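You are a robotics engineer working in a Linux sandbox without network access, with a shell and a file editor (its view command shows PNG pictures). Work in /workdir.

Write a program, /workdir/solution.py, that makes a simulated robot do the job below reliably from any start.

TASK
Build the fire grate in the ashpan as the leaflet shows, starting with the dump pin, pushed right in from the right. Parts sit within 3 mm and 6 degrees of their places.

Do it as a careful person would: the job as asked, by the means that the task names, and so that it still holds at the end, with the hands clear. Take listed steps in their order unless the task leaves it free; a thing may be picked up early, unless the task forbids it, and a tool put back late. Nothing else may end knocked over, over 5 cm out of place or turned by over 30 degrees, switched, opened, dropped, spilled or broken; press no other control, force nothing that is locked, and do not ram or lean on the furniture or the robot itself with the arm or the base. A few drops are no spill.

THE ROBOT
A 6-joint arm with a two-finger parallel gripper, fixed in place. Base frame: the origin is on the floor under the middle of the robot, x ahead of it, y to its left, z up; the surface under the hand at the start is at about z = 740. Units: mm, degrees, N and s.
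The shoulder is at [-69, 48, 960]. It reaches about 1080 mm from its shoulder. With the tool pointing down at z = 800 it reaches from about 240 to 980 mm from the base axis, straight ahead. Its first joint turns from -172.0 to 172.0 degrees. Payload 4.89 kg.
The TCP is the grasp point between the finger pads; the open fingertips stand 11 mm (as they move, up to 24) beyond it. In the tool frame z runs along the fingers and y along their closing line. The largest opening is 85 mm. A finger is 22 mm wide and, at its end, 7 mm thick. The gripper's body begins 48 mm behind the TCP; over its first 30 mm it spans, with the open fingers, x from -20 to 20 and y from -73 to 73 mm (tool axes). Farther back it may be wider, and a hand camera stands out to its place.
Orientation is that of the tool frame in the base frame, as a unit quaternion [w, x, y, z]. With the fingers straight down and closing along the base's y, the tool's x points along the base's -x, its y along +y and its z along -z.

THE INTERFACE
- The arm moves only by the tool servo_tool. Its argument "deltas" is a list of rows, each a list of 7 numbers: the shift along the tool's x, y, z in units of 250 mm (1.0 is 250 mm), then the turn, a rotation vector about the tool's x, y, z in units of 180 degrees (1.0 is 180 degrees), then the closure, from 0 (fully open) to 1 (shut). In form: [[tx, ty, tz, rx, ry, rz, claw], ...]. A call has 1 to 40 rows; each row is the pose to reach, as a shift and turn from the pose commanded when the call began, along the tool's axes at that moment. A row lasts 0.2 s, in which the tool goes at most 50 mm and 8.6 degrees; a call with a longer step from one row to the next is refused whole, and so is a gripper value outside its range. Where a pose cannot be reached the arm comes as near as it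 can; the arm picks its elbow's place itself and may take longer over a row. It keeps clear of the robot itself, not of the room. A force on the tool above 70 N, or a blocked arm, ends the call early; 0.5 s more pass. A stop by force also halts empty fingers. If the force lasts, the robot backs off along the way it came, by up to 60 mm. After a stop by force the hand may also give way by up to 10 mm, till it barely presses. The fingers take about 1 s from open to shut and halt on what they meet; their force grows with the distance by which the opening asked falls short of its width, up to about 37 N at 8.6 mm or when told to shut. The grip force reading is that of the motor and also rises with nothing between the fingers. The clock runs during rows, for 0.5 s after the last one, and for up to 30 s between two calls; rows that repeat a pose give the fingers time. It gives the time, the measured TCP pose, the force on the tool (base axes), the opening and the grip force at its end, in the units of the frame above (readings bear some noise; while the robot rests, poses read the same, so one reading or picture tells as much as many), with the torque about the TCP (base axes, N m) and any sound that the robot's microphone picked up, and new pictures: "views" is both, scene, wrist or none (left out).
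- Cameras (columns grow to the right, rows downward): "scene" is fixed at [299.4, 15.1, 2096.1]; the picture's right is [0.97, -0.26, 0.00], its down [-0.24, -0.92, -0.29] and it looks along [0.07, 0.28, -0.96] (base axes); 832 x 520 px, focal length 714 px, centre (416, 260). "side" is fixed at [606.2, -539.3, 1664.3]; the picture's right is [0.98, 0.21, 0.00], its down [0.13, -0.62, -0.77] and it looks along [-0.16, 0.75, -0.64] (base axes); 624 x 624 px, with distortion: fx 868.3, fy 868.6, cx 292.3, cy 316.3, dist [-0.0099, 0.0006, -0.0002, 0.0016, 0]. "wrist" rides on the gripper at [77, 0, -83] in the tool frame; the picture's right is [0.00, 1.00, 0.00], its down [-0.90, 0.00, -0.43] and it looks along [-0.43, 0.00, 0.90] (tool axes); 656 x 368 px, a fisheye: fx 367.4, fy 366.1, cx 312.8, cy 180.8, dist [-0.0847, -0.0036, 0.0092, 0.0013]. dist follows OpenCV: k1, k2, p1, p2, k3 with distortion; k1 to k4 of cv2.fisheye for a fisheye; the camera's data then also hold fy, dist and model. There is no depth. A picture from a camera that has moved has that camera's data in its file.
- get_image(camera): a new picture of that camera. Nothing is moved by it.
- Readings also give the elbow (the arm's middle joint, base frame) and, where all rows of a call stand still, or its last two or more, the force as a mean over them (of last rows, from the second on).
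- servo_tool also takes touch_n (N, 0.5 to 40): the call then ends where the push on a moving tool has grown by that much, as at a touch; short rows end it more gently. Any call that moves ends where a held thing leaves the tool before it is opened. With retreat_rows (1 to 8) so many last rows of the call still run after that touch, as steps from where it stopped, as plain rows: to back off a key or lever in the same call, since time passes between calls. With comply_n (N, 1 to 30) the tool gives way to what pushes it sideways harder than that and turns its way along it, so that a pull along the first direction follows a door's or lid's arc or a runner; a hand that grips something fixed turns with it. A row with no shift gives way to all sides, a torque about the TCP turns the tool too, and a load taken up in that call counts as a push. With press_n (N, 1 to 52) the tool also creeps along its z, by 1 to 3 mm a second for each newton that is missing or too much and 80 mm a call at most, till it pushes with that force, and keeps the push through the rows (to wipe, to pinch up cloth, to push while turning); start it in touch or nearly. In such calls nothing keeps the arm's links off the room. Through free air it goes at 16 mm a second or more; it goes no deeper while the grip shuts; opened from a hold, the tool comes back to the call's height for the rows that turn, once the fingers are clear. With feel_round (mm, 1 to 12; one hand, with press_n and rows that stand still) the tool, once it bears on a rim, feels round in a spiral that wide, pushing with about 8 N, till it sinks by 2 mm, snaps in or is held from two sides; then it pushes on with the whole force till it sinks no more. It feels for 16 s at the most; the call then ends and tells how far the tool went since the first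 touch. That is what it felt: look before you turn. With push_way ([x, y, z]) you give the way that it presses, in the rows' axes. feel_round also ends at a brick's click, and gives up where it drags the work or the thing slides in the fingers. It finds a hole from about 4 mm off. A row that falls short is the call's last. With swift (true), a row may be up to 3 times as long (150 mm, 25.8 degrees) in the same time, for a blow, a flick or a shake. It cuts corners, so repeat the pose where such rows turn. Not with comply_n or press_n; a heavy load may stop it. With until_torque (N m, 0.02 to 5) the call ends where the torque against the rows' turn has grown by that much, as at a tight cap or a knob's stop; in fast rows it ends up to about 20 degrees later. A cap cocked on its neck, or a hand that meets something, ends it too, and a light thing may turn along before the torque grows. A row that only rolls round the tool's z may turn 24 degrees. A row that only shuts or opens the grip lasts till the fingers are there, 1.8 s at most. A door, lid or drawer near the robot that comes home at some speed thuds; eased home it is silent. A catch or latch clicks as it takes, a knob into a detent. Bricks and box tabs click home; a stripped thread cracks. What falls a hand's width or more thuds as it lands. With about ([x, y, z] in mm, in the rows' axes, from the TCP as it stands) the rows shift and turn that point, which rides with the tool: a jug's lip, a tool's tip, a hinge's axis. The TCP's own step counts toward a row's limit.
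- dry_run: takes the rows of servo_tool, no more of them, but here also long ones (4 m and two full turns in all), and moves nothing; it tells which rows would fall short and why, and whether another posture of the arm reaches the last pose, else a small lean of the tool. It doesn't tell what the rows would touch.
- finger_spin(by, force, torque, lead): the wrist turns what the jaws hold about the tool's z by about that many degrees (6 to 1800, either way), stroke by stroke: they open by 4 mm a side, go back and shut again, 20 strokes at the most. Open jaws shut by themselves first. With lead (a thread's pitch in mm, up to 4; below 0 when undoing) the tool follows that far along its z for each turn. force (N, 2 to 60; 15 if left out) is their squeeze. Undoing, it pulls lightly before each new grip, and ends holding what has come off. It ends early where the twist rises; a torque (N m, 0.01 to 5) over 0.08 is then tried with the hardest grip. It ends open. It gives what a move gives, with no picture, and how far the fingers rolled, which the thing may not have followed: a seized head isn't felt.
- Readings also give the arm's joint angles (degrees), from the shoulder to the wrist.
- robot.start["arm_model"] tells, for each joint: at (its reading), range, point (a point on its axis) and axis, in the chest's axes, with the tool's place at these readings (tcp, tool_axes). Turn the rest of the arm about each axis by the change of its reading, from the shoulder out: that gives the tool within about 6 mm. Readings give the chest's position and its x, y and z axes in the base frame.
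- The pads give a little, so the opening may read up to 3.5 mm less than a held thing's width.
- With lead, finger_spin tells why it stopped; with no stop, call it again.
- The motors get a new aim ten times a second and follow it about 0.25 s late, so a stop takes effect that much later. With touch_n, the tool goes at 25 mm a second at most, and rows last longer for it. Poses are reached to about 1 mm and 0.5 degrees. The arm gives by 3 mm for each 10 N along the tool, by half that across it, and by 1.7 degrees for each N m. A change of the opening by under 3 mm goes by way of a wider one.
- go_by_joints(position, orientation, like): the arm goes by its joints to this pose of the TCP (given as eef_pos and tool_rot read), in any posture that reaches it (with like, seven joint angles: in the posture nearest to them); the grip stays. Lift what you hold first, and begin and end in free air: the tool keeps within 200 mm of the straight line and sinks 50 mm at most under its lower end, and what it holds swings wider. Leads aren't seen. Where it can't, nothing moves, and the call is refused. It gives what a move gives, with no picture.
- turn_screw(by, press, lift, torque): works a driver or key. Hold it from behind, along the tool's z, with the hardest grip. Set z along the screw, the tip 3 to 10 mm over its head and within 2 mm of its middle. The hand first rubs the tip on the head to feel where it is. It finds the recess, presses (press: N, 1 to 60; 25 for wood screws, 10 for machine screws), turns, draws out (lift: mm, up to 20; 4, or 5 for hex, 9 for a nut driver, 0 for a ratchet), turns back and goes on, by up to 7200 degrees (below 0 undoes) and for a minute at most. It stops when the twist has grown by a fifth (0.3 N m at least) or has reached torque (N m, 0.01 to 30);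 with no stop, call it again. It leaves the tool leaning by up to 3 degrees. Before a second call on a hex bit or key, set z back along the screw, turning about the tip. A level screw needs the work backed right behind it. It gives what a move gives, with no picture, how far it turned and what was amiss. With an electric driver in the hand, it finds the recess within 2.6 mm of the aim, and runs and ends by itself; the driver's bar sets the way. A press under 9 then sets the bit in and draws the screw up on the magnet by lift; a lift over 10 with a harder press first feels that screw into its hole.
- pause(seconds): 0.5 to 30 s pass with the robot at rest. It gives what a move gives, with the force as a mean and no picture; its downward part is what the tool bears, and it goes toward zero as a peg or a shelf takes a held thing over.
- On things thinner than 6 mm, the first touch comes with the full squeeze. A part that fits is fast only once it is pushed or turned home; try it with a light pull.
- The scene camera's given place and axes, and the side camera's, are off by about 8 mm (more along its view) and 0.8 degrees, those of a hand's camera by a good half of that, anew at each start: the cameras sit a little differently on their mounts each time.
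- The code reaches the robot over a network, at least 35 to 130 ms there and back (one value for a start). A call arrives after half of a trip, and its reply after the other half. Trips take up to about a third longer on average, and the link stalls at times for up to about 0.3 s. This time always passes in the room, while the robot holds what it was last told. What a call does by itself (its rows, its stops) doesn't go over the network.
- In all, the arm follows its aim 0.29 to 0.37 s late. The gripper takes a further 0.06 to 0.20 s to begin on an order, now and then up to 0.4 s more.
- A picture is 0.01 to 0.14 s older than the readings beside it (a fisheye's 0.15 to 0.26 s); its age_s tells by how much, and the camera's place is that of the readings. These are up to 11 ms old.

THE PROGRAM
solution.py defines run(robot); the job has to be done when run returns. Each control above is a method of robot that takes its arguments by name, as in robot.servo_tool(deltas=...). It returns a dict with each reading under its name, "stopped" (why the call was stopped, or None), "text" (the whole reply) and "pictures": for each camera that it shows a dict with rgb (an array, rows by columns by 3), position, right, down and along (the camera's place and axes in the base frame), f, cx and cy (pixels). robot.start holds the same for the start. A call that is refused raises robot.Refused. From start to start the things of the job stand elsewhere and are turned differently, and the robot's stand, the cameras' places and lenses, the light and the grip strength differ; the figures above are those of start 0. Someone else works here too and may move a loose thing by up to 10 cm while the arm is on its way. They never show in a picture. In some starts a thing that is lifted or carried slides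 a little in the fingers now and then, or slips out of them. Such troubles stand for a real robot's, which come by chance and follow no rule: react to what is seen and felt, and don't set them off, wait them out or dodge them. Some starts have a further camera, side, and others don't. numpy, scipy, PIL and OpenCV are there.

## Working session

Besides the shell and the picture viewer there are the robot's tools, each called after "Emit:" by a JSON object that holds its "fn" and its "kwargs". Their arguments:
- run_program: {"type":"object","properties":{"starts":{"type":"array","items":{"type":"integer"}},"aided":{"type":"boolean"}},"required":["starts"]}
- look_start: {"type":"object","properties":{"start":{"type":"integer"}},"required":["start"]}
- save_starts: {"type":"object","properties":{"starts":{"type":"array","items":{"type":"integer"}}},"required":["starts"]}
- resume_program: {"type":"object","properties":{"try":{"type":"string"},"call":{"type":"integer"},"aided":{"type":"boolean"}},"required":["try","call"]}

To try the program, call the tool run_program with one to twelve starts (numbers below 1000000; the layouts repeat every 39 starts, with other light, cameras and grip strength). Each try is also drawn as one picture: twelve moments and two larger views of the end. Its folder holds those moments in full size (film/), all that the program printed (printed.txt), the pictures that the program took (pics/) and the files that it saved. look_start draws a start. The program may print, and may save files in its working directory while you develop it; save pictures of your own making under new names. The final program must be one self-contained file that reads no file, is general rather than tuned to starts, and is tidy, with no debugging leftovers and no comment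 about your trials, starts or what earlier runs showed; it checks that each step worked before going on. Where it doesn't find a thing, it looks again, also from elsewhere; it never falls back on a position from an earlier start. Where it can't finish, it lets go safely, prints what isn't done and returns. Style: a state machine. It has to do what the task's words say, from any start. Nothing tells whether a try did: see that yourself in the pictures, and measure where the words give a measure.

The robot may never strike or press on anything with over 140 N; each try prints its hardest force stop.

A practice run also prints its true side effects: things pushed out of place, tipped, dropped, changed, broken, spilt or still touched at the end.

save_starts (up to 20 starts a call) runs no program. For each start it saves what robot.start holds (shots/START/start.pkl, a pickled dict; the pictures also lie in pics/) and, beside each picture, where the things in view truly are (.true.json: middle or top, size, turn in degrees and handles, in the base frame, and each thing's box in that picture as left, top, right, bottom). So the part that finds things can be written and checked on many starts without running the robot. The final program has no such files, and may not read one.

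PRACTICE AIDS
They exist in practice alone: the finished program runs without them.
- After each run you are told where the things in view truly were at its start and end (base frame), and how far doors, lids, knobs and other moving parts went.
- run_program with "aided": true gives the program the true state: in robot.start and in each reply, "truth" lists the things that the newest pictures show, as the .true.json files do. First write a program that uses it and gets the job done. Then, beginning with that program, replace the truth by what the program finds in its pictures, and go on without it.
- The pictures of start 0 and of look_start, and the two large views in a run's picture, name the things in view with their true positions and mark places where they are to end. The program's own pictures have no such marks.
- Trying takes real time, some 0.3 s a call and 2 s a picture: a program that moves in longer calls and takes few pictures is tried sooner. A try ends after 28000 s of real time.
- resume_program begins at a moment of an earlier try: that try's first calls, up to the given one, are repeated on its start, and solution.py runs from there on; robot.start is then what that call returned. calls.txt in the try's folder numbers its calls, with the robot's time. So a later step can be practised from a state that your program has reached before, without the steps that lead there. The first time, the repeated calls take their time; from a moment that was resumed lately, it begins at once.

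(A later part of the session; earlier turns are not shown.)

View /workdir/o.png

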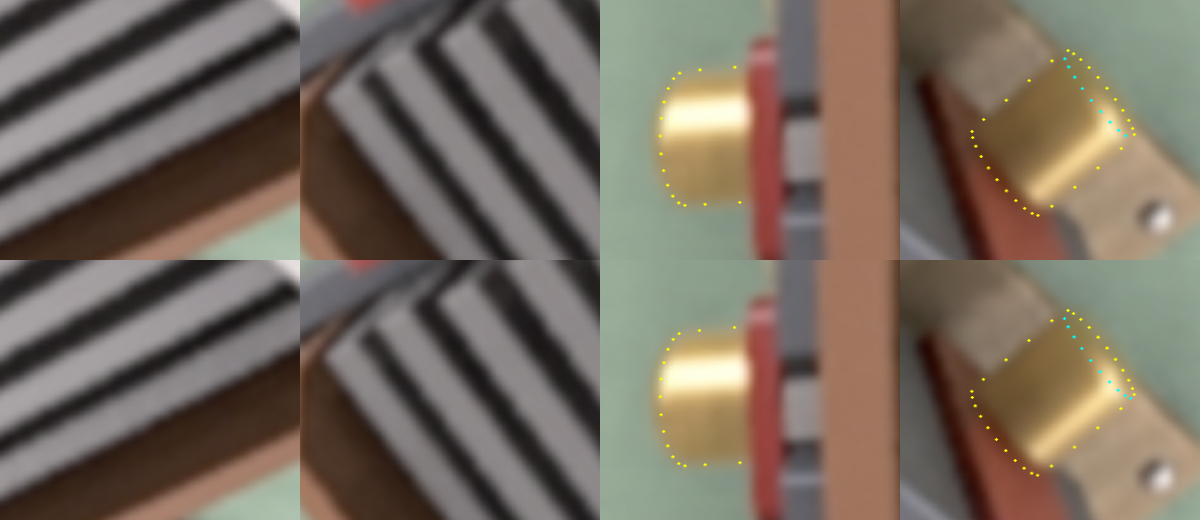

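```bash
cd /workdir && wc -l src/*.py && cat src/a_geom.py src/b_kit.py
```

```text
  276 src/a_geom.py
   96 src/b_kit.py
  245 src/c_vision.py
  233 src/d_find.py
  176 src/e_arm.py
  275 src/f_plan.py
  369 src/g_job.py
 1670 total
"""Builds the fire grate in its ashpan, in the order of the leaflet.

The work is planned in the kit's frame: the origin lies on the table under the middle of the
ashpan, x points to its right, y to its back and z up. Units are mm, degrees and N.
"""
import itertools
from collections import Counter
from contextlib import suppress
from dataclasses import dataclass, field, replace
from enum import Enum, auto
from functools import cached_property, lru_cache

import cv2
import numpy as np
from scipy.spatial.transform import Rotation

# ---------------------------------------------------------------------------------- geometry

X, Y, Z = np.eye(3)


def turn(axis, degrees):
    return Rotation.from_rotvec(np.asarray(axis, float) * degrees, degrees=True).as_matrix()


def pose(position=(0, 0, 0), rotation=np.eye(3)):
    matrix = np.eye(4)
    matrix[:3, :3], matrix[:3, 3] = rotation, position
    return matrix


def inverse(matrix):
    return pose(-matrix[:3, :3].T @ matrix[:3, 3], matrix[:3, :3].T)


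def apply(matrix, points):
    return np.asarray(points, float) @ matrix[:3, :3].T + matrix[:3, 3]


def shifted(matrix, shift):
    return pose(shift) @ matrix


def twisted(matrix, twist):
    """The pose after a shift and a rotation vector, both along its own axes."""
    return matrix @ pose(twist[:3], Rotation.from_rotvec(twist[3:], degrees=True).as_matrix())


def twist_between(first, second):
    step = inverse(first) @ second
    return np.r_[step[:3, 3], Rotation.from_matrix(step[:3, :3]).as_rotvec(degrees=True)]


def length(vectors):
    return np.sqrt(dot(vectors, vectors))


def unit(vectors):
    return vectors / np.maximum(length(vectors), 1e-9)[..., None]


def dot(first, second):
    return np.einsum("...i,...i", first, second)


def heading(vector):
    return np.degrees(np.arctan2(vector[1], vector[0]))


def wrapped(degrees):
    return (degrees + 180.0) % 360.0 - 180.0


class Prism:
    """A polygon drawn out along one axis; its corners are given in the other two axes."""

    def __init__(self, corners, axis, low, high):
        corners = np.array(corners, float)
        following = np.roll(corners, -1, 0)
        if np.sum(corners[:, 0] * following[:, 1] - corners[:, 1] * following[:, 0]) < 0:
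            corners = corners[::-1]
        self.corners, self.sides = corners, np.roll(corners, -1, 0) - corners
        self.axis, self.plane = axis, [k for k in range(3) if k != axis]
        self.low = self.lift(corners.min(0), min(low, high))
        self.high = self.lift(corners.max(0), max(low, high))
        self.middle = (self.low + self.high) / 2
        self.is_box = len(corners) == 4 and not self.sides.prod(1).any()

    def lift(self, flat, height):
        points = np.empty(np.shape(flat)[:-1] + (3,))
        points[..., self.plane], points[..., self.axis] = flat, height
        return points

    def encloses(self, flat):
        offset = flat[:, None] - self.corners
        spans = (offset[..., 1] < 0) != (offset[..., 1] < self.sides[:, 1])
        side = offset[..., 0] * self.sides[:, 1] - offset[..., 1] * self.sides[:, 0]
        return (spans & (side * self.sides[:, 1] < 0)).sum(1) % 2 == 1

    def distance(self, points):
        """Signed distance of points; beyond 15 mm it is that of the bounding box."""
        beyond = abs(np.asfortranarray(points) - self.middle) - (self.high - self.middle)
        result = length(np.maximum(beyond, 0)) + np.minimum(beyond.max(1), 0)
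        near = result < 15
        if not self.is_box and near.any():
            flat = points[near][:, self.plane]
            offset = flat[:, None] - self.corners
            share = np.clip(dot(offset, self.sides) / dot(self.sides, self.sides), 0, 1)
            across = length(offset - share[..., None] * self.sides).min(1)
            both = np.c_[np.where(self.encloses(flat), -across, across), beyond[near, self.axis]]
            result[near] = length(np.maximum(both, 0)) + np.minimum(both.max(1), 0)
        return result

    def entry(self, origin, rays):
        """The multiple of each ray at which it enters the prism, or infinity."""
        rays = np.asfortranarray(rays)
        first, second = (self.low - origin) / rays, (self.high - origin) / rays
        start = np.maximum(np.minimum(first, second).max(1), 0)
        end = np.maximum(first, second).min(1)
        result = np.where(start < end, start, np.inf)
        hit = start < end
        if not self.is_box and hit.any():
            start, end, flat = start[hit], end[hit], rays[hit][:, self.plane]
            offset = self.corners - origin[self.plane]
            cross = flat[:, :1] * self.sides[:, 1] - flat[:, 1:] * self.sides[:, 0] + 1e-12
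            at = (offset[:, 0] * self.sides[:, 1] - offset[:, 1] * self.sides[:, 0]) / cross
            share = (offset[:, 0] * flat[:, 1:] - offset[:, 1] * flat[:, :1]) / cross
            valid = (share >= 0) & (share <= 1) & (at >= start[:, None]) & (at <= end[:, None])
            inside = self.encloses(origin[self.plane] + flat * (start[:, None] + 1e-6))
            result[hit] = np.where(inside, start, np.where(valid, at, np.inf).min(1))
        return result

    def edges(self, step):
        """Rows of point, tangent and the normals of the two faces that meet there."""
        along = np.eye(3)[self.axis]
        low, high = self.low[self.axis], self.high[self.axis]
        tangents = self.lift(unit(self.sides), 0)
        normals = self.lift(unit(self.sides)[:, ::-1] * (1, -1), 0)
        rows = []
        for k, corner in enumerate(self.corners):
            for share in spread(length(self.sides[k]), step):
                flat = corner + share * self.sides[k]
                rows.append((self.lift(flat, low), tangents[k], normals[k], -along))
                rows.append((self.lift(flat, high), tangents[k], normals[k], along))
            for share in spread(high - low, step):
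                point = self.lift(corner, low + share * (high - low))
                rows.append((point, along, normals[k - 1], normals[k]))
        return np.array(rows)

    def skin(self, step):
        """Points on the surface, no farther apart than about the step."""
        low, high = self.low[self.axis], self.high[self.axis]
        rim = np.array([corner + share * side for corner, side in zip(self.corners, self.sides)
                        for share in np.arange(0, 1, step / max(length(side), step))])
        grid = lattice(self.low[self.plane], self.high[self.plane], step)
        caps = grid[self.encloses(grid)]
        heights = np.linspace(low, high, int(np.ceil((high - low) / step)) + 1)
        return np.vstack([self.lift(rim, height) for height in heights]
                         + [self.lift(caps, low), self.lift(caps, high)])


def spread(span, step):
    """Evenly spaced shares of a span, none if it is too short to be seen."""
    count = max(round(span / step), 1) if span > 2 else 0
    return (np.arange(count) + 0.5) / max(count, 1)


def lattice(low, high, step):
    axes = [a + (b - a) * spread(max(b - a, 3), step) for a, b in zip(low, high)]
    return np.stack(np.meshgrid(*axes), -1).reshape(-1, len(axes))


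def box(xs, ys, zs):
    return Prism([(xs[0], ys[0]), (xs[1], ys[0]), (xs[1], ys[1]), (xs[0], ys[1])], 2, *zs)


def circle(centre, radius, count=16):
    angles = 2 * np.pi * np.arange(count) / count
    return np.c_[np.cos(angles), np.sin(angles)] * radius + centre


def mirrored(half):
    return list(half) + [(-u, v) for u, v in reversed(half) if u]


class Shape:
    """A union of prisms; those after the first may have a trim colour, and holes add their rims."""

    def __init__(self, prisms, colour=None, trim=None, holes=(), step=4.0):
        self.prisms, self.colour, self.trim, self.holes, self.step = prisms, colour, trim, holes, step
        self.low = np.min([prism.low for prism in prisms], 0)
        self.high = np.max([prism.high for prism in prisms], 0)
        self.bounds, self.middle = box(*zip(self.low, self.high)), (self.low + self.high) / 2

    def distance(self, points):
        result = self.bounds.distance(points)
        near = result < 15
        if near.any():
            points = np.asfortranarray(points[near])
            result[near] = np.min([prism.distance(points) for prism in self.prisms], 0)
        return result

    def entry(self, origin, rays):
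        rays = rays + 1e-9
        result = self.bounds.entry(origin, rays)
        hit = np.isfinite(result)
        if hit.any():
            result[hit] = np.min([prism.entry(origin, rays[hit]) for prism in self.prisms], 0)
        return result

    @cached_property
    def skin(self):
        return np.vstack([prism.skin(max(self.step, min(prism.high - prism.low) / 5)) for prism in self.prisms])

    @cached_property
    def trunk(self):
        """The shape without its trim."""
        return Shape(self.prisms[:1])

    @cached_property
    def cores(self):
        """Each colour of the shape, with some points well inside a piece of that colour."""
        cores = {}
        for colour, prism in zip([self.colour] + [self.trim] * bool(self.trim), self.prisms):
            points = lattice(prism.low, prism.high, 1.5)
            depth = prism.distance(points)
            points = points[depth < 0.6 * depth.min()]
            cores[colour] = points[np.linspace(0, len(points) - 1, 53).astype(int)]
        return cores

    @cached_property
    def edges(self):
        """Rows of point, tangent and two face normals, without the seams, and their colours."""
        rows = []
        for prism in self.prisms:
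            edges = prism.edges(self.step)
            point, _, first, second = edges.transpose(1, 0, 2)
            a, b, c = (np.zeros(len(edges), bool) for _ in range(3))
            for other in self.prisms:
                if other is not prism:
                    a |= other.distance(point + 0.2 * (first - second)) < 0
                    b |= other.distance(point + 0.2 * (second - first)) < 0
                    c |= other.distance(point + 0.2 * (first + second)) < 0
            edges[a & c, 2] *= -1
            edges[b & c, 3] *= -1
            rows.append(edges[~(a | b | c) | (c & (a != b))])
        for centre, normal, radius in self.holes:
            for u, v in circle((0, 0), 1, 12):
                outward = u * np.roll(normal, 1) + v * np.roll(normal, 2)
                rows.append([(centre + radius * outward, np.cross(normal, outward), normal, -outward)])
        colours = np.full(sum(map(len, rows)), self.trim or self.colour)
        colours[:len(rows[0])] = self.colour
        return np.vstack(rows), colours


@dataclass(eq=False)
class Body:
    """A shape at a pose."""
    shape: Shape
    pose: np.ndarray = field(default_factory=pose)

    def distance(self, points):
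        return self.shape.distance(apply(inverse(self.pose), points))

    def entry(self, origin, rays):
        return self.shape.entry(apply(inverse(self.pose), origin), rays @ self.pose[:3, :3])

    @property
    def skin(self):
        return apply(self.pose, self.shape.skin)

    @property
    def middle(self):
        return apply(self.pose, self.shape.middle)


# ----------------------------------------------------------------------------------- the kit

# The tint of each colour is log(red / green) and log(blue / green), less those of the table.
# Brown counts as red.
GREEN, WOOD, GREY, BRASS, RED = range(5)
TINTS = np.float32([(0, 0), (0.42, -0.16), (0.18, 0.15), (0.38, -0.45), (0.58, -0.15)])

RIM = 58.0
SLOT_Y = 45.0
HOLE = np.array([63.3, -SLOT_Y, 27.0])
NOTCH_X = 12.4 * (np.arange(8) - 3.5)
RACK_X, RACK_Y, RAIL_TOP = np.arange(-340.0, -129.0, 30.0), -35.0, 23.0


def notches(places, width, mouth, floor, top):
    """The corners of a top edge with chamfered notches, from right to left."""
    half = [(mouth / 2, top), (width / 2, top - 3), (width / 2, floor)]
    return [(place + u, v) for place in sorted(places, reverse=True) for u, v in mirrored(half)]


def ashpan_shape():
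    side = ([(-77.5, 8), (77.5, 8), (77.5, RIM)] + notches([SLOT_Y], 6.7, 11, 30, RIM)
            + notches([-SLOT_Y], 6.7, 11, 18, RIM) + [(-77.5, RIM)])
    prisms = [box((-52, 52), (-71.5, 71.5), (8, 11)), box((-52, 52), (71.5, 77.5), (8, RIM)),
              box((-52, 52), (-77.5, -71.5), (8, 17)), box((-52, 52), (-77.5, -71.5), (41.5, RIM))]
    for k in (-1, 1):
        prisms += [Prism(side, 0, k * 52, k * 58),
                   box((k * 27.2, k * 52), (-77.5, -71.5), (17, 41.5)),
                   box((k * 58, k * 62), (-57, -33), (10.4, 56)),
                   box((k * 58, k * 71), (38.2, 62), (11, 57.6)),
                   Prism(circle((k * 64, 50), 2.9, 12), 2, 57.6, 70),
                   box((k * 29, k * 42), (-84.6, -81.4), (8, 49.3)),
                   box((k * 35.6, k * 42), (-81.4, -77.5), (8, 49.3))]
    return Shape(prisms, GREY)


def wooden_shapes():
    rail = ([(-355, 6), (-115, 6), (-115, RAIL_TOP)] + notches(RACK_X, 8.4, 11, 16, RAIL_TOP)
            + [(-355, RAIL_TOP)])
    post = [(-117, 5), (-93, 5), (-93, 22)] + notches([-105], 8, 13, 15, 22) + [(-117, 22)]
    lugs = [box((x - 5, x + 5), (y + k * slot / 2, y + k * (slot / 2 + 5)), (5.8, 16))
            for x in (159, 211) for y, slot in ((30, 7), (75, 7), (120, 4)) for k in (-1, 1)]
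    return [Shape([box((-76, 76), (-94, 86), (0, 7.8))], WOOD),
            Shape([box((-357, -113), (-95, 25), (0, 5.8)), Prism(rail, 1, -83, -77),
                   Prism(rail, 1, 7, 13)], WOOD),
            Shape([box((135, 235), (13, 137), (0, 5.8)), *lugs], WOOD),
            Shape([box((112, 228), (-119, -91), (0, 4.8)), Prism(post, 0, 119, 125),
                   Prism(post, 0, 215, 221)], WOOD)]


ASHPAN = Body(ashpan_shape())
BOARDS = [Body(shape) for shape in wooden_shapes()]
LEAFLET = Body(Shape([Prism([(-103, 0), (103, 0), (103, 272), (60, 272)], 0, -216, 216)]), pose((0, 282, 0)))
TABLE = Body(Shape([box((-580, 900), (-408, 385), (-50, 0))]))
# The walls, and the larger things of the kit next to this one.
ROOM = Body(Shape([box((-900, -590), (-900, 900), (0, 900)), box((-900, 900), (395, 900), (0, 900)),
                   box((415, 900), (170, 395), (0, 280)), box((420, 900), (-110, 170), (0, 90))]))
FIXTURES = [ASHPAN, *BOARDS, LEAFLET, ROOM]

# Every part has its length along x and its thickness along y, and stands on z = 0.
BELLY = [(30, 0), (40, 6), (64.5, 6), (70, 11.5)]
FIRE_BAR = Shape([Prism(mirrored(BELLY + [(70, 28)]), 1, -3.5, 3.5)], GREY, step=3)
SIDE_BAR = Shape([Prism(mirrored(BELLY + [(70, 28), (61.5, 37)]), 1, -3.5, 3.5)], RED, step=3)
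BEARER = Shape([Prism([(-57.4, 2), (-55.4, 0), (55.4, 0), (57.4, 2), (57.4, 26)]
                      + notches(NOTCH_X, 8.4, 11, 16, 26) + [(-57.4, 26)], 1, -3, 3)], GREY, step=3)
DAMPER = Shape([Prism(mirrored([(32.5, 0), (34.8, 2.5), (34.8, 47), (12, 47), (12, 66)]), 1, -1.5, 1.5),
                Prism(circle((0, 55), 7), 1, -12.5, -6.5), Prism(circle((0, 55), 3), 1, -6.5, -1.5)],
               RED, BRASS, step=3)
ARCH = Shape([Prism(mirrored([(0, 39.2), (15, 38.3), (30, 35.3), (44, 30), (48.5, 26.6), (51.6, 22),
                              (51.6, 1.6), (71, 1.6), (71, 0), (50, 0), (50, 21.5), (47.3, 25.5),
                              (43.2, 28.6), (29.6, 33.8), (14.8, 36.7), (0, 37.6)]), 1, -17, 17)],
             GREY, holes=[((x, 0, 1.6), Z, 3.4) for x in (-64, 64)], step=3)
# The pin's origin is on its axis, where the shaft meets the head; its tip lies at x = -133.
PIN = Shape([Prism(circle((0, 0), 3, 12), 0, -133, 0), Prism(circle((0, 0), 8, 24), 0, 0, 18)],
            GREY, BRASS, step=2)


def fingertip(opening):
    """How far the fingertips stand beyond the TCP."""
    return float(np.interp(opening, (0, 17, 34, 50, 68, 85), (24, 24.1, 23.1, 20.8, 16.8, 11)))


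@lru_cache(maxsize=None)
def hand_shape(opening, margin=0.0):
    """The gripper and its camera in the tool's frame; the first two prisms are the pads."""
    half, tip = opening / 2, fingertip(opening)
    pieces = [(11, half, half + 7.5, tip - 38, tip), (8, half + 7, half + 13, tip - 38, tip - 12),
              (20, half, half + 15, tip - 62, tip - 37), (15, half, half + 33, tip - 65, tip - 44),
              (20, 0, max(half + 33, 63), -105, tip - 62), (38, 0, 38, -150, -72), (50, 0, 50, -300, -150)]
    prisms = [box((-x - margin, x + margin), (k * (inner - margin), k * (outer + margin)), (back, front + margin))
              for x, inner, outer, back, front in pieces for k in (-1, 1)]
    if not margin:
        prisms += [box((55, 102), (-22, 22), (-122, -68)), box((-68, -35), (-35, 35), (-160, -90))]
    return Shape(prisms, step=5)
```

```bash
cd /workdir && cat src/c_vision.py src/d_find.py
```

```text
# ------------------------------------------------------------------------------------ vision

class View:
    """A picture, with the pose of the camera that took it and the colour class of each pixel."""

    def __init__(self, picture, table_tint=None, opening=0.0):
        self.focal = np.array([picture["f"], picture.get("fy", picture["f"])])
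        self.centre = np.array([picture["cx"], picture["cy"]])
        self.model, self.distortion = picture.get("model"), np.array(picture.get("dist", np.zeros(5)))
        self.pose = pose(picture["position"], np.c_[picture["right"], picture["down"], picture["along"]])
        self.tool, self.hand, self.opening = None, [], opening
        rgb = np.asarray(picture["rgb"], np.float32)
        self.image = cv2.GaussianBlur(rgb, (0, 0), 0.6)
        smooth = cv2.GaussianBlur(rgb, (0, 0), 0.8) + 6
        chroma = np.log(smooth[..., [0, 2]] / smooth[..., [1]])
        if table_tint is None:
            green = chroma[(chroma[..., 0] < -0.04) & (chroma[..., 1] < 0) & (chroma.sum(2) < -0.17)]
            table_tint = np.median(green, 0) if len(green) else np.float32((-0.16, -0.2))
        self.table_tint = table_tint
        chroma = np.minimum(chroma - table_tint, np.float32((0.8, 1)))
        gaps = np.array([length(chroma - tint) ** 2 for tint in TINTS])
        odds = np.exp((gaps.min(0) - gaps) / 0.008)
        self.shares = odds / odds.sum(0)

    def place(self, tool, mount):
        """Sets a wrist view's pose from that of the tool in the kit's frame."""
        self.pose = tool @ mount
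        self.hand = [Body(hand_shape(round(self.opening), 1.0), tool)]

    def project(self, points):
        x, y, z = np.moveaxis(apply(inverse(self.pose), points), -1, 0)
        if self.model == "fisheye":
            radius = np.maximum(np.hypot(x, y), 1e-9)
            angle = np.minimum(np.arctan2(radius, z), 1.4)
            scale = angle * np.polyval([*self.distortion[::-1], 1], angle ** 2) / radius
        else:
            z = np.maximum(z, 1.0)
            scale = (1 + self.distortion[0] * np.minimum((x * x + y * y) / z ** 2, 1)) / z
        return (np.stack([x * scale, y * scale], -1) * self.focal + self.centre).astype(np.float32)

    def shows(self, points, blockers=(), border=4):
        """Which of the points lie in the picture with nothing in front of them."""
        pixels, size = self.project(points), np.array(self.image.shape[1::-1])
        seen = ((pixels > border) & (pixels < size - border)).all(1)
        rays = points - self.pose[:3, 3]
        seen &= unit(rays) @ self.pose[:3, 2] > 0.5
        for blocker in [*self.hand, *blockers]:
            seen[seen] = (blocker.entry(self.pose[:3, 3], rays[seen]) - 1) * length(rays[seen]) > -1.0
        return seen


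def sample(image, pixels):
    """The image at a grid of pixels, zero outside."""
    pixels = np.asarray(pixels, np.float32)
    return cv2.remap(image, pixels[..., 0], pixels[..., 1], cv2.INTER_LINEAR)


def pick(image, pixels):
    """The image at a list of pixels, zero outside."""
    column, row = np.clip(pixels + 1.5, 0, np.add(image.shape[::-1], 1)).astype(int).T
    return np.pad(image, 1)[row, column]


def outline(body, eye):
    """The body's edges as seen from a place: points, tangents, outward normals, colours.

    The colour is that inside a silhouette edge, and zero at an edge between two visible faces.
    """
    (edges, colours), eye = body.shape.edges, apply(inverse(body.pose), eye)
    point, tangent, first, second = edges.transpose(1, 0, 2)
    ray = unit(eye - point)
    a, b = dot(first, ray), dot(second, ray)
    silhouette = a * b < 0
    keep = silhouette | ((np.minimum(a, b) > 0.15) & (dot(first, second) < 0.7))
    keep &= length(np.cross(ray, tangent)) > 0.3
    if body.shape is PIN:
        keep &= silhouette & (colours == BRASS)
    rotation = body.pose[:3, :3].T
    return (apply(body.pose, point[keep]), tangent[keep] @ rotation, (first + second)[keep] @ rotation,
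            (colours * silhouette)[keep])


@dataclass
class Matches:
    """Edge points, with the way across each edge in pixels per mm and the picture's edge along it."""
    points: np.ndarray
    across: np.ndarray
    offset: np.ndarray
    weight: np.ndarray
    silhouette: np.ndarray

    def slopes(self, frame):
        """How the offsets change with a twist along the axes of a frame."""
        rotation = frame[:3, :3]
        lever = np.cross(self.points - frame[:3, 3], self.across)
        return np.hstack([self.across @ rotation, np.radians(lever @ rotation)])


NO_MATCHES = Matches(np.zeros((0, 3)), np.zeros((0, 3)), np.zeros(0), np.zeros(0), np.zeros(0, bool))


def match_edges(view, body, blockers, reach):
    """Looks for each visible edge of the body within so many pixels of where it should be."""
    eye = view.pose[:3, 3]
    points, tangents, outward, colours = outline(body, eye)
    seen = view.shows(points, [body, *blockers], 4 + reach)
    if reach > 4:
        seen &= colours > 0
    points, tangents, outward, colours = points[seen], tangents[seen], outward[seen], colours[seen]
    if not len(points):
        return NO_MATCHES
    across = unit(np.cross(points - eye, tangents))
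    across *= np.where(dot(across, outward) < 0, -1, 1)[:, None]
    pixel_size = length(points - eye)[:, None] / view.focal[0]
    pixels = view.project(points)
    out = view.project(points + across * pixel_size) - pixels
    along = unit(view.project(points + tangents) - pixels)
    steps = np.arange(-np.ceil(reach) - 2.5, np.ceil(reach) + 2.6, 0.5)
    grid = pixels[:, None] + out[:, None] * steps[:, None]
    profile = np.mean([sample(view.image, grid + k * along[:, None]) for k in (-2, -1, 0, 1, 2)], 0)
    slope = length(profile[:, 2:] - profile[:, :-2]) / np.sqrt(profile[:, 1:-1].mean(2) + 20)
    before, peak, after = slope[:, 3:-5], slope[:, 4:-4], slope[:, 5:-3]
    steps = steps[5:-5]
    score = ((peak > before) & (peak >= after) & (peak > 0.35)) * np.minimum(peak, 2.5) ** 0.5
    score = score * np.exp(-(steps / reach) ** 2)
    silhouette = colours > 0
    for colour in np.unique(colours[silhouette]):
        rows = colours == colour
        share = np.mean([sample(view.shares[colour], grid[rows] + k * along[rows, None]) for k in (-2, 0, 2)], 0)
        score[rows] *= (0.02 + share[:, 1:-9]) * (1.15 - share[:, 10:])
    best = np.arange(len(points)), score.argmax(1)
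    refined = 0.25 * (before[best] - after[best]) / (before[best] - 2 * peak[best] + after[best] - 1e-9)
    weight = np.minimum(score[best] * np.exp((steps[best[1]] / reach) ** 2), 1)
    return Matches(points, across / pixel_size, steps[best[1]] + np.clip(refined, -0.5, 0.5), weight, silhouette)


def match_shaft(view, pin, blockers, reach):
    """Looks for the middle of the pin's shaft, whose sides mirror the table."""
    eye, axis = view.pose[:3, 3], pin.pose[:3, 0]
    points = apply(pin.pose, np.outer(np.arange(-123, -3, 1.5), X))
    points = points[view.shows(points + 3.2 * unit(eye - points), [pin, *blockers], 12)]
    if not len(points):
        return NO_MATCHES
    pixel_size = length(points - eye)[:, None] / view.focal[0]
    across, pixels = unit(np.cross(points - eye, axis)), view.project(points)
    out = view.project(points + across * pixel_size) - pixels
    steps = (3 / pixel_size + reach + 1) * np.linspace(-1, 1, 41)
    grey = sample(view.shares[GREY], pixels[:, None] + out[:, None] * steps[..., None])
    width = grey.sum(1) * (steps[:, 1] - steps[:, 0]) * pixel_size[:, 0]
    weight = np.clip(np.minimum(width - 1, 9 - width) / 2, 0, 1)
    offset = dot(grey, steps) / (grey.sum(1) + 1e-6)
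    return Matches(points, across / pixel_size, offset, weight, width < 9)


def robust_step(slopes, offset, weight, reach, gap, slack):
    """The step that best explains the offsets, given that the prior guess lies at the gap."""
    step, noise = np.zeros(slopes.shape[1]), 1.0 + 0.3 * reach
    for width in reach * np.array([1.5, 1, 0.7, 0.5, 0.5, 0.5]):
        trust = weight / (1 + ((offset - slopes @ step) / width) ** 2) ** 2 / noise ** 2
        weighted = slopes.T * trust
        step = np.linalg.solve(weighted @ slopes + np.diag(slack ** -2.0), weighted @ offset + gap / slack ** 2)
    return step


def joined(matches):
    return Matches(*(np.concatenate(column) for column in zip(*(vars(m).values() for m in matches))))


def fit(body, views, blockers, slack, reaches=(7, 5, 3, 2, 1.5)):
    """Moves the body onto its edges in the views; gives the share of its outline that fits.

    The slack tells how far off the body may be along and about its own axes.
    """
    guess, slack = body.pose, np.array(slack, float)
    matchers = [match_edges] + [match_shaft] * (body.shape is PIN)
    for reach in reaches:
        found = joined([match(view, body, blockers, reach) for view in views for match in matchers])
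        slopes = found.slopes(body.pose)
        step = robust_step(slopes, found.offset, found.weight, reach, twist_between(body.pose, guess), slack)
        body.pose = twisted(body.pose, step)
    close = (abs(found.offset - slopes @ step) < 1.0) * np.minimum(found.weight / 0.12, 1)
    return close[found.silhouette].sum() / max(found.silhouette.sum(), 25)


def calibrate(views, kit, mount, reaches):
    """Fits the kit's pose and the wrist camera's mount to the fixtures in the views."""
    slack = np.array([30, 30, 0.001, 0.001, 0.001, 5, 8, 8, 16, 1, 1, 1])
    for reach in reaches:
        slopes, matches = [], []
        for view in views:
            view.place(inverse(kit) @ view.tool, mount)
            for body in BOARDS + [ASHPAN] * (reach < 8):
                matches.append(match_edges(view, body, [ASHPAN] * (body is not ASHPAN), reach))
                slopes.append(np.hstack([matches[-1].slopes(pose()), -matches[-1].slopes(view.pose)]))
        found, slopes = joined(matches), np.vstack(slopes)
        step = robust_step(slopes, found.offset, found.weight, reach, np.zeros(12), slack)
        kit, mount = twisted(kit, step[:6]), twisted(mount, step[6:])
    for view in views:
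        view.place(inverse(kit) @ view.tool, mount)
    return kit, mount, np.average(abs(found.offset - slopes @ step) < 0.7, weights=found.weight + 1e-9)


def plan_grid(low, high, step, height):
    xs, ys = np.meshgrid(np.arange(low[0], high[0], step), np.arange(low[1], high[1], step))
    return np.stack([xs, ys, np.full(xs.shape, float(height))], -1)


def match_plan(plan, grid, pattern, reach, yaws):
    """The pose at which a pattern, a function of points, fits a plan best, and its score."""
    step, best = grid[0, 1, 0] - grid[0, 0, 0], (pose(), 0.0)
    half = step * round(reach / step)
    points = plan_grid((-half, -half), (half + 1, half + 1), step, 0)
    for yaw in yaws:
        template = pattern(points.reshape(-1, 3) @ turn(Z, yaw)).reshape(points.shape[:2])
        scores = cv2.filter2D(plan, -1, template.astype(np.float32), borderType=cv2.BORDER_CONSTANT)
        _, score, _, (column, row) = cv2.minMaxLoc(scores)
        if score > best[1]:
            best = pose(grid[row, column], turn(Z, yaw)), score
    return best


def find_kit(view, around, span, step, yaws):
    """Finds the pattern of the wooden boards on the table; gives the kit's pose and a score."""
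    def boards(points):
        gap = np.min([board.distance(points + 3 * Z) for board in BOARDS], 0)
        wooden = (gap < 0) & (ASHPAN.distance(points + 10 * Z) > 0)
        return (wooden - 0.5 * (~wooden & (gap < 14))) / wooden.sum()

    grid = plan_grid(around[:2] - span, around[:2] + span, step, around[2] + 8)
    wood = sample(cv2.GaussianBlur(view.shares[WOOD] + view.shares[RED], (0, 0), 1), view.project(grid))
    kit, score = match_plan(wood, grid, boards, 385, yaws)
    return shifted(kit, -8 * Z), score


def find_leaflet(views):
    """Finds the front of the leaflet's stand by the bare table around it."""
    def front(points):
        gap = np.maximum(abs(points[:, 0]) - 210, -96.5 - points[:, 1])
        band = (abs(gap) < 12) & (points[:, 1] < 20)
        return band * np.sign(gap) * 2 / band.sum()

    grid = plan_grid((-400, 40), (400, 420), 3, 0)
    bare = np.max([sample(view.shares[GREEN], view.project(grid)) for view in views], 0)
    return match_plan(bare, grid, front, 260, np.arange(-16, 17, 2))

# ------------------------------------------------------------------------- finding the parts

SURE, LIKELY = 0.68, 0.4
NARROW, WIDE = 10.0, 30.0
# How each part may lie in a narrow or a wide strip of the plan: a roll, then a turn about z.
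STANDING, FLAT = [(0, 0), (180, 0)], [(90, 0), (-90, 0)]
RESTS = {FIRE_BAR: {NARROW: STANDING, WIDE: FLAT},
         SIDE_BAR: {NARROW: STANDING, WIDE: FLAT},
         PIN: {NARROW: [(0, 0), (0, 180)]},
         ARCH: {WIDE: STANDING + FLAT},
         BEARER: {NARROW: STANDING, WIDE: FLAT},
         DAMPER: {NARROW: [(0, 0), (0, 180)], WIDE: list(itertools.product((90, -90), range(0, 360, 30)))}}


def near(bodies, point, reach):
    return [body for body in bodies if body.distance(point[None])[0] < reach]


def clearance(points, bodies):
    """The least distance of the points from the bodies and the table."""
    return min([points[:, 2].min()] + [body.distance(points).min() for body in bodies])


def upper_side(part):
    """That one of the part's axes, y or z with either sign, which points up."""
    return max((Z, -Z, Y, -Y), key=lambda side: part.pose[2, :3] @ side)


def examine(body, views, bodies, slack=(8, 8, 8, 8, 6, 6), reaches=(9, 6, 4, 2.5, 1.5)):
    """Fits the body to the views that show it best; gives how well its outline and colours fit."""
    blockers = near([other for other in bodies if other is not body], body.middle, 130)
    points = body.skin[::len(body.shape.skin) // 25]
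    merits = [view.shows(points, blockers).mean() / length(view.pose[:3, 3] - body.middle) for view in views]
    chosen = [views[k] for k in np.argsort(merits)[::-1][:5] if merits[k] > 0]
    if not chosen:
        return 0.0
    merit = fit(body, chosen, blockers, slack, reaches)
    for colour, core in body.shape.cores.items():
        points = apply(body.pose, core)
        screens = blockers + [Body(body.shape.trunk, body.pose)] * (colour != body.shape.colour)
        shares = [pick(view.shares[colour], view.project(points[view.shows(points, screens)])) for view in chosen]
        means = [share.mean() for share in shares if len(share) > 5] or [1.0]
        merit *= min(np.percentile(means, 60) / (0.5 if colour == BRASS else 0.8), 1)
    return merit


def levelled(part):
    """The part, laid level on the table with the same side up."""
    swing = Rotation.align_vectors(Z, part.pose[:3, :3] @ upper_side(part))[0].as_matrix()
    place = pose(part.middle, swing @ part.pose[:3, :3]) @ pose(-part.shape.middle)
    return Body(part.shape, shifted(place, -Z * apply(place, part.shape.skin)[:, 2].min()))


def refine(part, views, bodies):
    """The part as the views show it, and its merit; a pose in which it can rest is preferred."""
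    middle, others, fits = pose(part.shape.middle), near(bodies, part.middle, 90), []
    for slide, roll, pitch in [(0, 0, 0), (-8, 0, 0), (8, 0, 0), (0, 16, 0), (0, -16, 0), (0, 0, 7), (0, 0, -7)]:
        step = pose(slide * X, turn(X, roll) @ turn(Y, pitch))
        guess = Body(part.shape, shifted(part.pose, 0.8 * abs(pitch) * Z) @ middle @ step @ inverse(middle))
        fits.append((guess, examine(guess, views, bodies, (5, 4, 3, 4, 3, 3)) - 0.04 * bool(roll or pitch)))
        if not roll and not pitch and part.skin[:, 2].min() < 4 and part.shape not in (PIN, DAMPER):
            level, fixed = levelled(guess), abs(upper_side(guess))
            fits.append((level, examine(level, views, bodies, np.r_[5 - 5 * fixed, 3 * fixed] + 1e-3) + 0.08))
    merits = [merit + 0.06 * min(clearance(body.skin, others) + 1, 0) for body, merit in fits]
    return fits[int(np.argmax(merits))][0], max(merits)


def confirm(part, views, bodies):
    """The part as the views show it, and its merit; it is looked for more widely unless it fits well."""
    seen = Body(part.shape, part.pose)
    merit = examine(seen, views, bodies, (2,) * 6, (4, 2.5, 1.5))
    if merit > (0.5 if part.shape is BEARER else 0.62):
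        return seen, merit
    other, other_merit = refine(part, views, bodies)
    return (other, other_merit) if other_merit > merit + 0.1 else (seen, merit)


def hull(views, low, high):
    """The points of a box that no view shows against the bare table or a bare board."""
    points = lattice(low, high, 3.3).astype(np.float32)
    for view in views:
        bare = cv2.erode(view.shares[GREEN] + view.shares[WOOD], np.ones((3, 3)))
        points = points[pick(bare, view.project(points)) < 0.5]
    return points


def unexplained(points, colour, views, bodies):
    """Those of the points that have the colour in two views where no known body accounts for it."""
    matches = np.array([pick(view.shares[colour], view.project(points)) > 0.5 for view in views])
    keep = matches.sum(0) >= 2
    for body in bodies:
        keep[keep] = body.distance(points[keep]) > 2.5
    points, matches = points[keep].astype(float), matches[:, keep]
    alike = [body for body in bodies if body.shape.colour in (colour, None)]
    for view, match in zip(views, matches):
        eye = view.pose[:3, 3]
        match[match] = np.isfinite(TABLE.entry(eye, points[match] - eye))
        for body in [*view.hand, *alike]:
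            match[match] = np.isinf(body.entry(eye, points[match] - eye))
    return points[matches.sum(0) >= 2]


def blobs(points):
    """The points, split into groups that hang together in the plan, the largest first."""
    if not len(points):
        return []
    cells = ((points[:, :2] - points[:, :2].min(0)) // 6).astype(int)
    plan = np.zeros(cells.max(0) + 1, np.uint8)
    plan[tuple(cells.T)] = 1
    count, labels = cv2.connectedComponents(cv2.dilate(plan, np.ones((2, 2))))
    groups = [points[labels[tuple(cells.T)] == k] for k in range(1, count)]
    large = [group for group in groups if len(group) >= 25 and length(np.ptp(group[:, :2], axis=0)) > 48]
    return sorted(large, key=len, reverse=True)


def strip(points, span, width):
    """The frame of the strip that holds most of the points, and which points lie in it."""
    best = 0, 0, 0
    for yaw in range(0, 180, 2):
        flat = points[:, :2] @ turn(Z, yaw)[:2, :2]
        cells = ((flat - flat.min(0)) // 2).astype(int)
        counts = np.zeros(cells.max(0) + 1, np.float32)
        np.add.at(counts, tuple(cells.T), 1)
        sums = cv2.boxFilter(counts, -1, (int(width // 2) | 1, int(span // 2) | 1), normalize=False,
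                             borderType=cv2.BORDER_CONSTANT)
        if sums.max() > best[0]:
            best = sums.max(), yaw, flat.min(0) + 2 * np.argwhere(sums == sums.max())[0] + 1
    flat = points[:, :2] @ turn(Z, best[1])[:2, :2]
    inside = (abs(flat - best[2]) < (span / 2 + 6, width / 2 + 3)).all(1)
    along = flat[inside, 0] - (flat[inside, 0].min() + flat[inside, 0].max()) / 2
    slope, middle = np.linalg.lstsq(np.c_[along, np.ones(len(along))], points[inside], rcond=None)[0]
    pitch = np.degrees(np.arcsin(unit(slope)[2]))
    return pose(middle, turn(Z, heading(slope)) @ turn(Y, -pitch * (abs(pitch) > 7))), inside


def lowered(body, bodies):
    """The body, moved up or down to where it rests on something."""
    points, others = body.skin, near(bodies, body.middle, 90)
    lift = next((z for z in np.arange(-points[:, 2].min(), 25) if clearance(points + z * Z, others) > -1.5), 0)
    return Body(body.shape, shifted(body.pose, lift * Z))


def slid_onto_brass(pin, views):
    """The pin, moved along its length to where its head looks most like brass."""
    places = [pin.pose @ pose((slide, 0, 0)) for slide in np.arange(-70, 70, 3.5)]
    heads = np.array([apply(place, PIN.cores[BRASS]) for place in places])
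    brass = sum(sample(view.shares[BRASS], view.project(heads)).mean(1) for view in views)
    return Body(PIN, places[brass.argmax()])


def proposals(points, shapes, views, bodies):
    """Rounds of parts that might account for the points, the likeliest round first."""
    strips = lru_cache(None)(lambda span, width: strip(points, span, width))
    for level, slide, side in [(1, 0, 0), (0, 0, 0), (1, -1, 0), (1, 1, 0), (1, 0, -6), (1, 0, 6)]:
        guesses = []
        for shape in shapes:
            for width, rests in RESTS[shape].items():
                frame, inside = strips(76 if shape is DAMPER else 144, width)
                spare = (shape.high[0] - shape.low[0] - np.ptp(points[inside] @ frame[:3, 0])) / 2
                if slide and abs(spare) < 6:
                    continue
                frame = pose(frame[:3, 3], turn(Z, heading(frame[:, 0]))) if level else frame
                frame = frame @ pose((slide * spare, side, 0))
                for roll, yaw in rests:
                    body = Body(shape, frame @ pose(rotation=turn(Z, yaw) @ turn(X, roll)) @ pose(-shape.middle))
                    body = lowered(body, bodies) if level else body
                    guesses.append(slid_onto_brass(body, views) if shape is PIN else body)
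        yield guesses


def identify(points, shapes, views, bodies):
    """The part that best accounts for a group of points, and its merit."""
    best = None, 0.0
    for guesses in proposals(points, shapes, views, bodies):
        for body in guesses:
            if np.sum(body.distance(points) < 4) < 15:
                continue
            merit = examine(body, views, bodies)
            if merit > best[1] and -3.5 < clearance(body.skin, near(bodies, body.middle, 90)) < 4:
                best = body, merit
        if best[1] > SURE:
            break
    return best


def search(points, wanted, views, bodies):
    """Parts of one colour that account for the points, the best fitting first."""
    found, groups = [], blobs(points)
    for _ in range(16):
        sure = Counter(body.shape for merit, body in found if merit > SURE)
        missing = wanted - Counter(body.shape for _, body in found)
        if not groups or not wanted - sure or not missing and len(groups[0]) < 300:
            break
        group, known = groups.pop(0), bodies + [body for _, body in found]
        body, merit = identify(group, list(wanted - sure), views, known)
        if merit > LIKELY:
            found.append((merit, body))
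            rest = unexplained(group, body.shape.colour, views, known + [body])
        else:
            rest = group[~strip(group, 144, NARROW)[1]]
        groups = sorted(groups + blobs(rest), key=len, reverse=True)
    return [body for _, body in sorted(found, key=lambda entry: -entry[0])]


def find_parts(views, shapes, guesses, bodies):
    """Finds parts of the shapes, first among the guesses and then anywhere on the table."""
    found, wanted, points = [], Counter(shapes), hull(views, (-580, -380, 0), (430, 370, 80))

    def accept(body):
        core = apply(body.pose, body.shape.cores[body.shape.colour])
        if wanted[body.shape] and all(np.mean(other.distance(core) < 0) < 0.15 for other in bodies + found):
            wanted[body.shape] -= 1
            found.append(body)

    for guess in guesses:
        if wanted[guess.shape] and np.sum(guess.distance(points) < 1) > 40:
            body, merit = confirm(guess, views, bodies + found)
            if merit > LIKELY:
                accept(body)
    for colour in (RED, GREY):
        alike = Counter(shape for shape in wanted.elements() if shape.colour == colour)
        if alike:
            for body in search(unexplained(points, colour, views, bodies + found), alike, views, bodies + found):
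                accept(body)
    return found


def stored_parts():
    """Parts as they would stand in the rack and on the stand."""
    bars = [Body(shape, pose((x, RACK_Y, 10), turn(Z, 90))) for shape in (SIDE_BAR, FIRE_BAR) for x in RACK_X]
    return bars + [Body(shape, pose((185, y, 6))) for shape, y in ((DAMPER, 120), (BEARER, 75), (BEARER, 30))]
```

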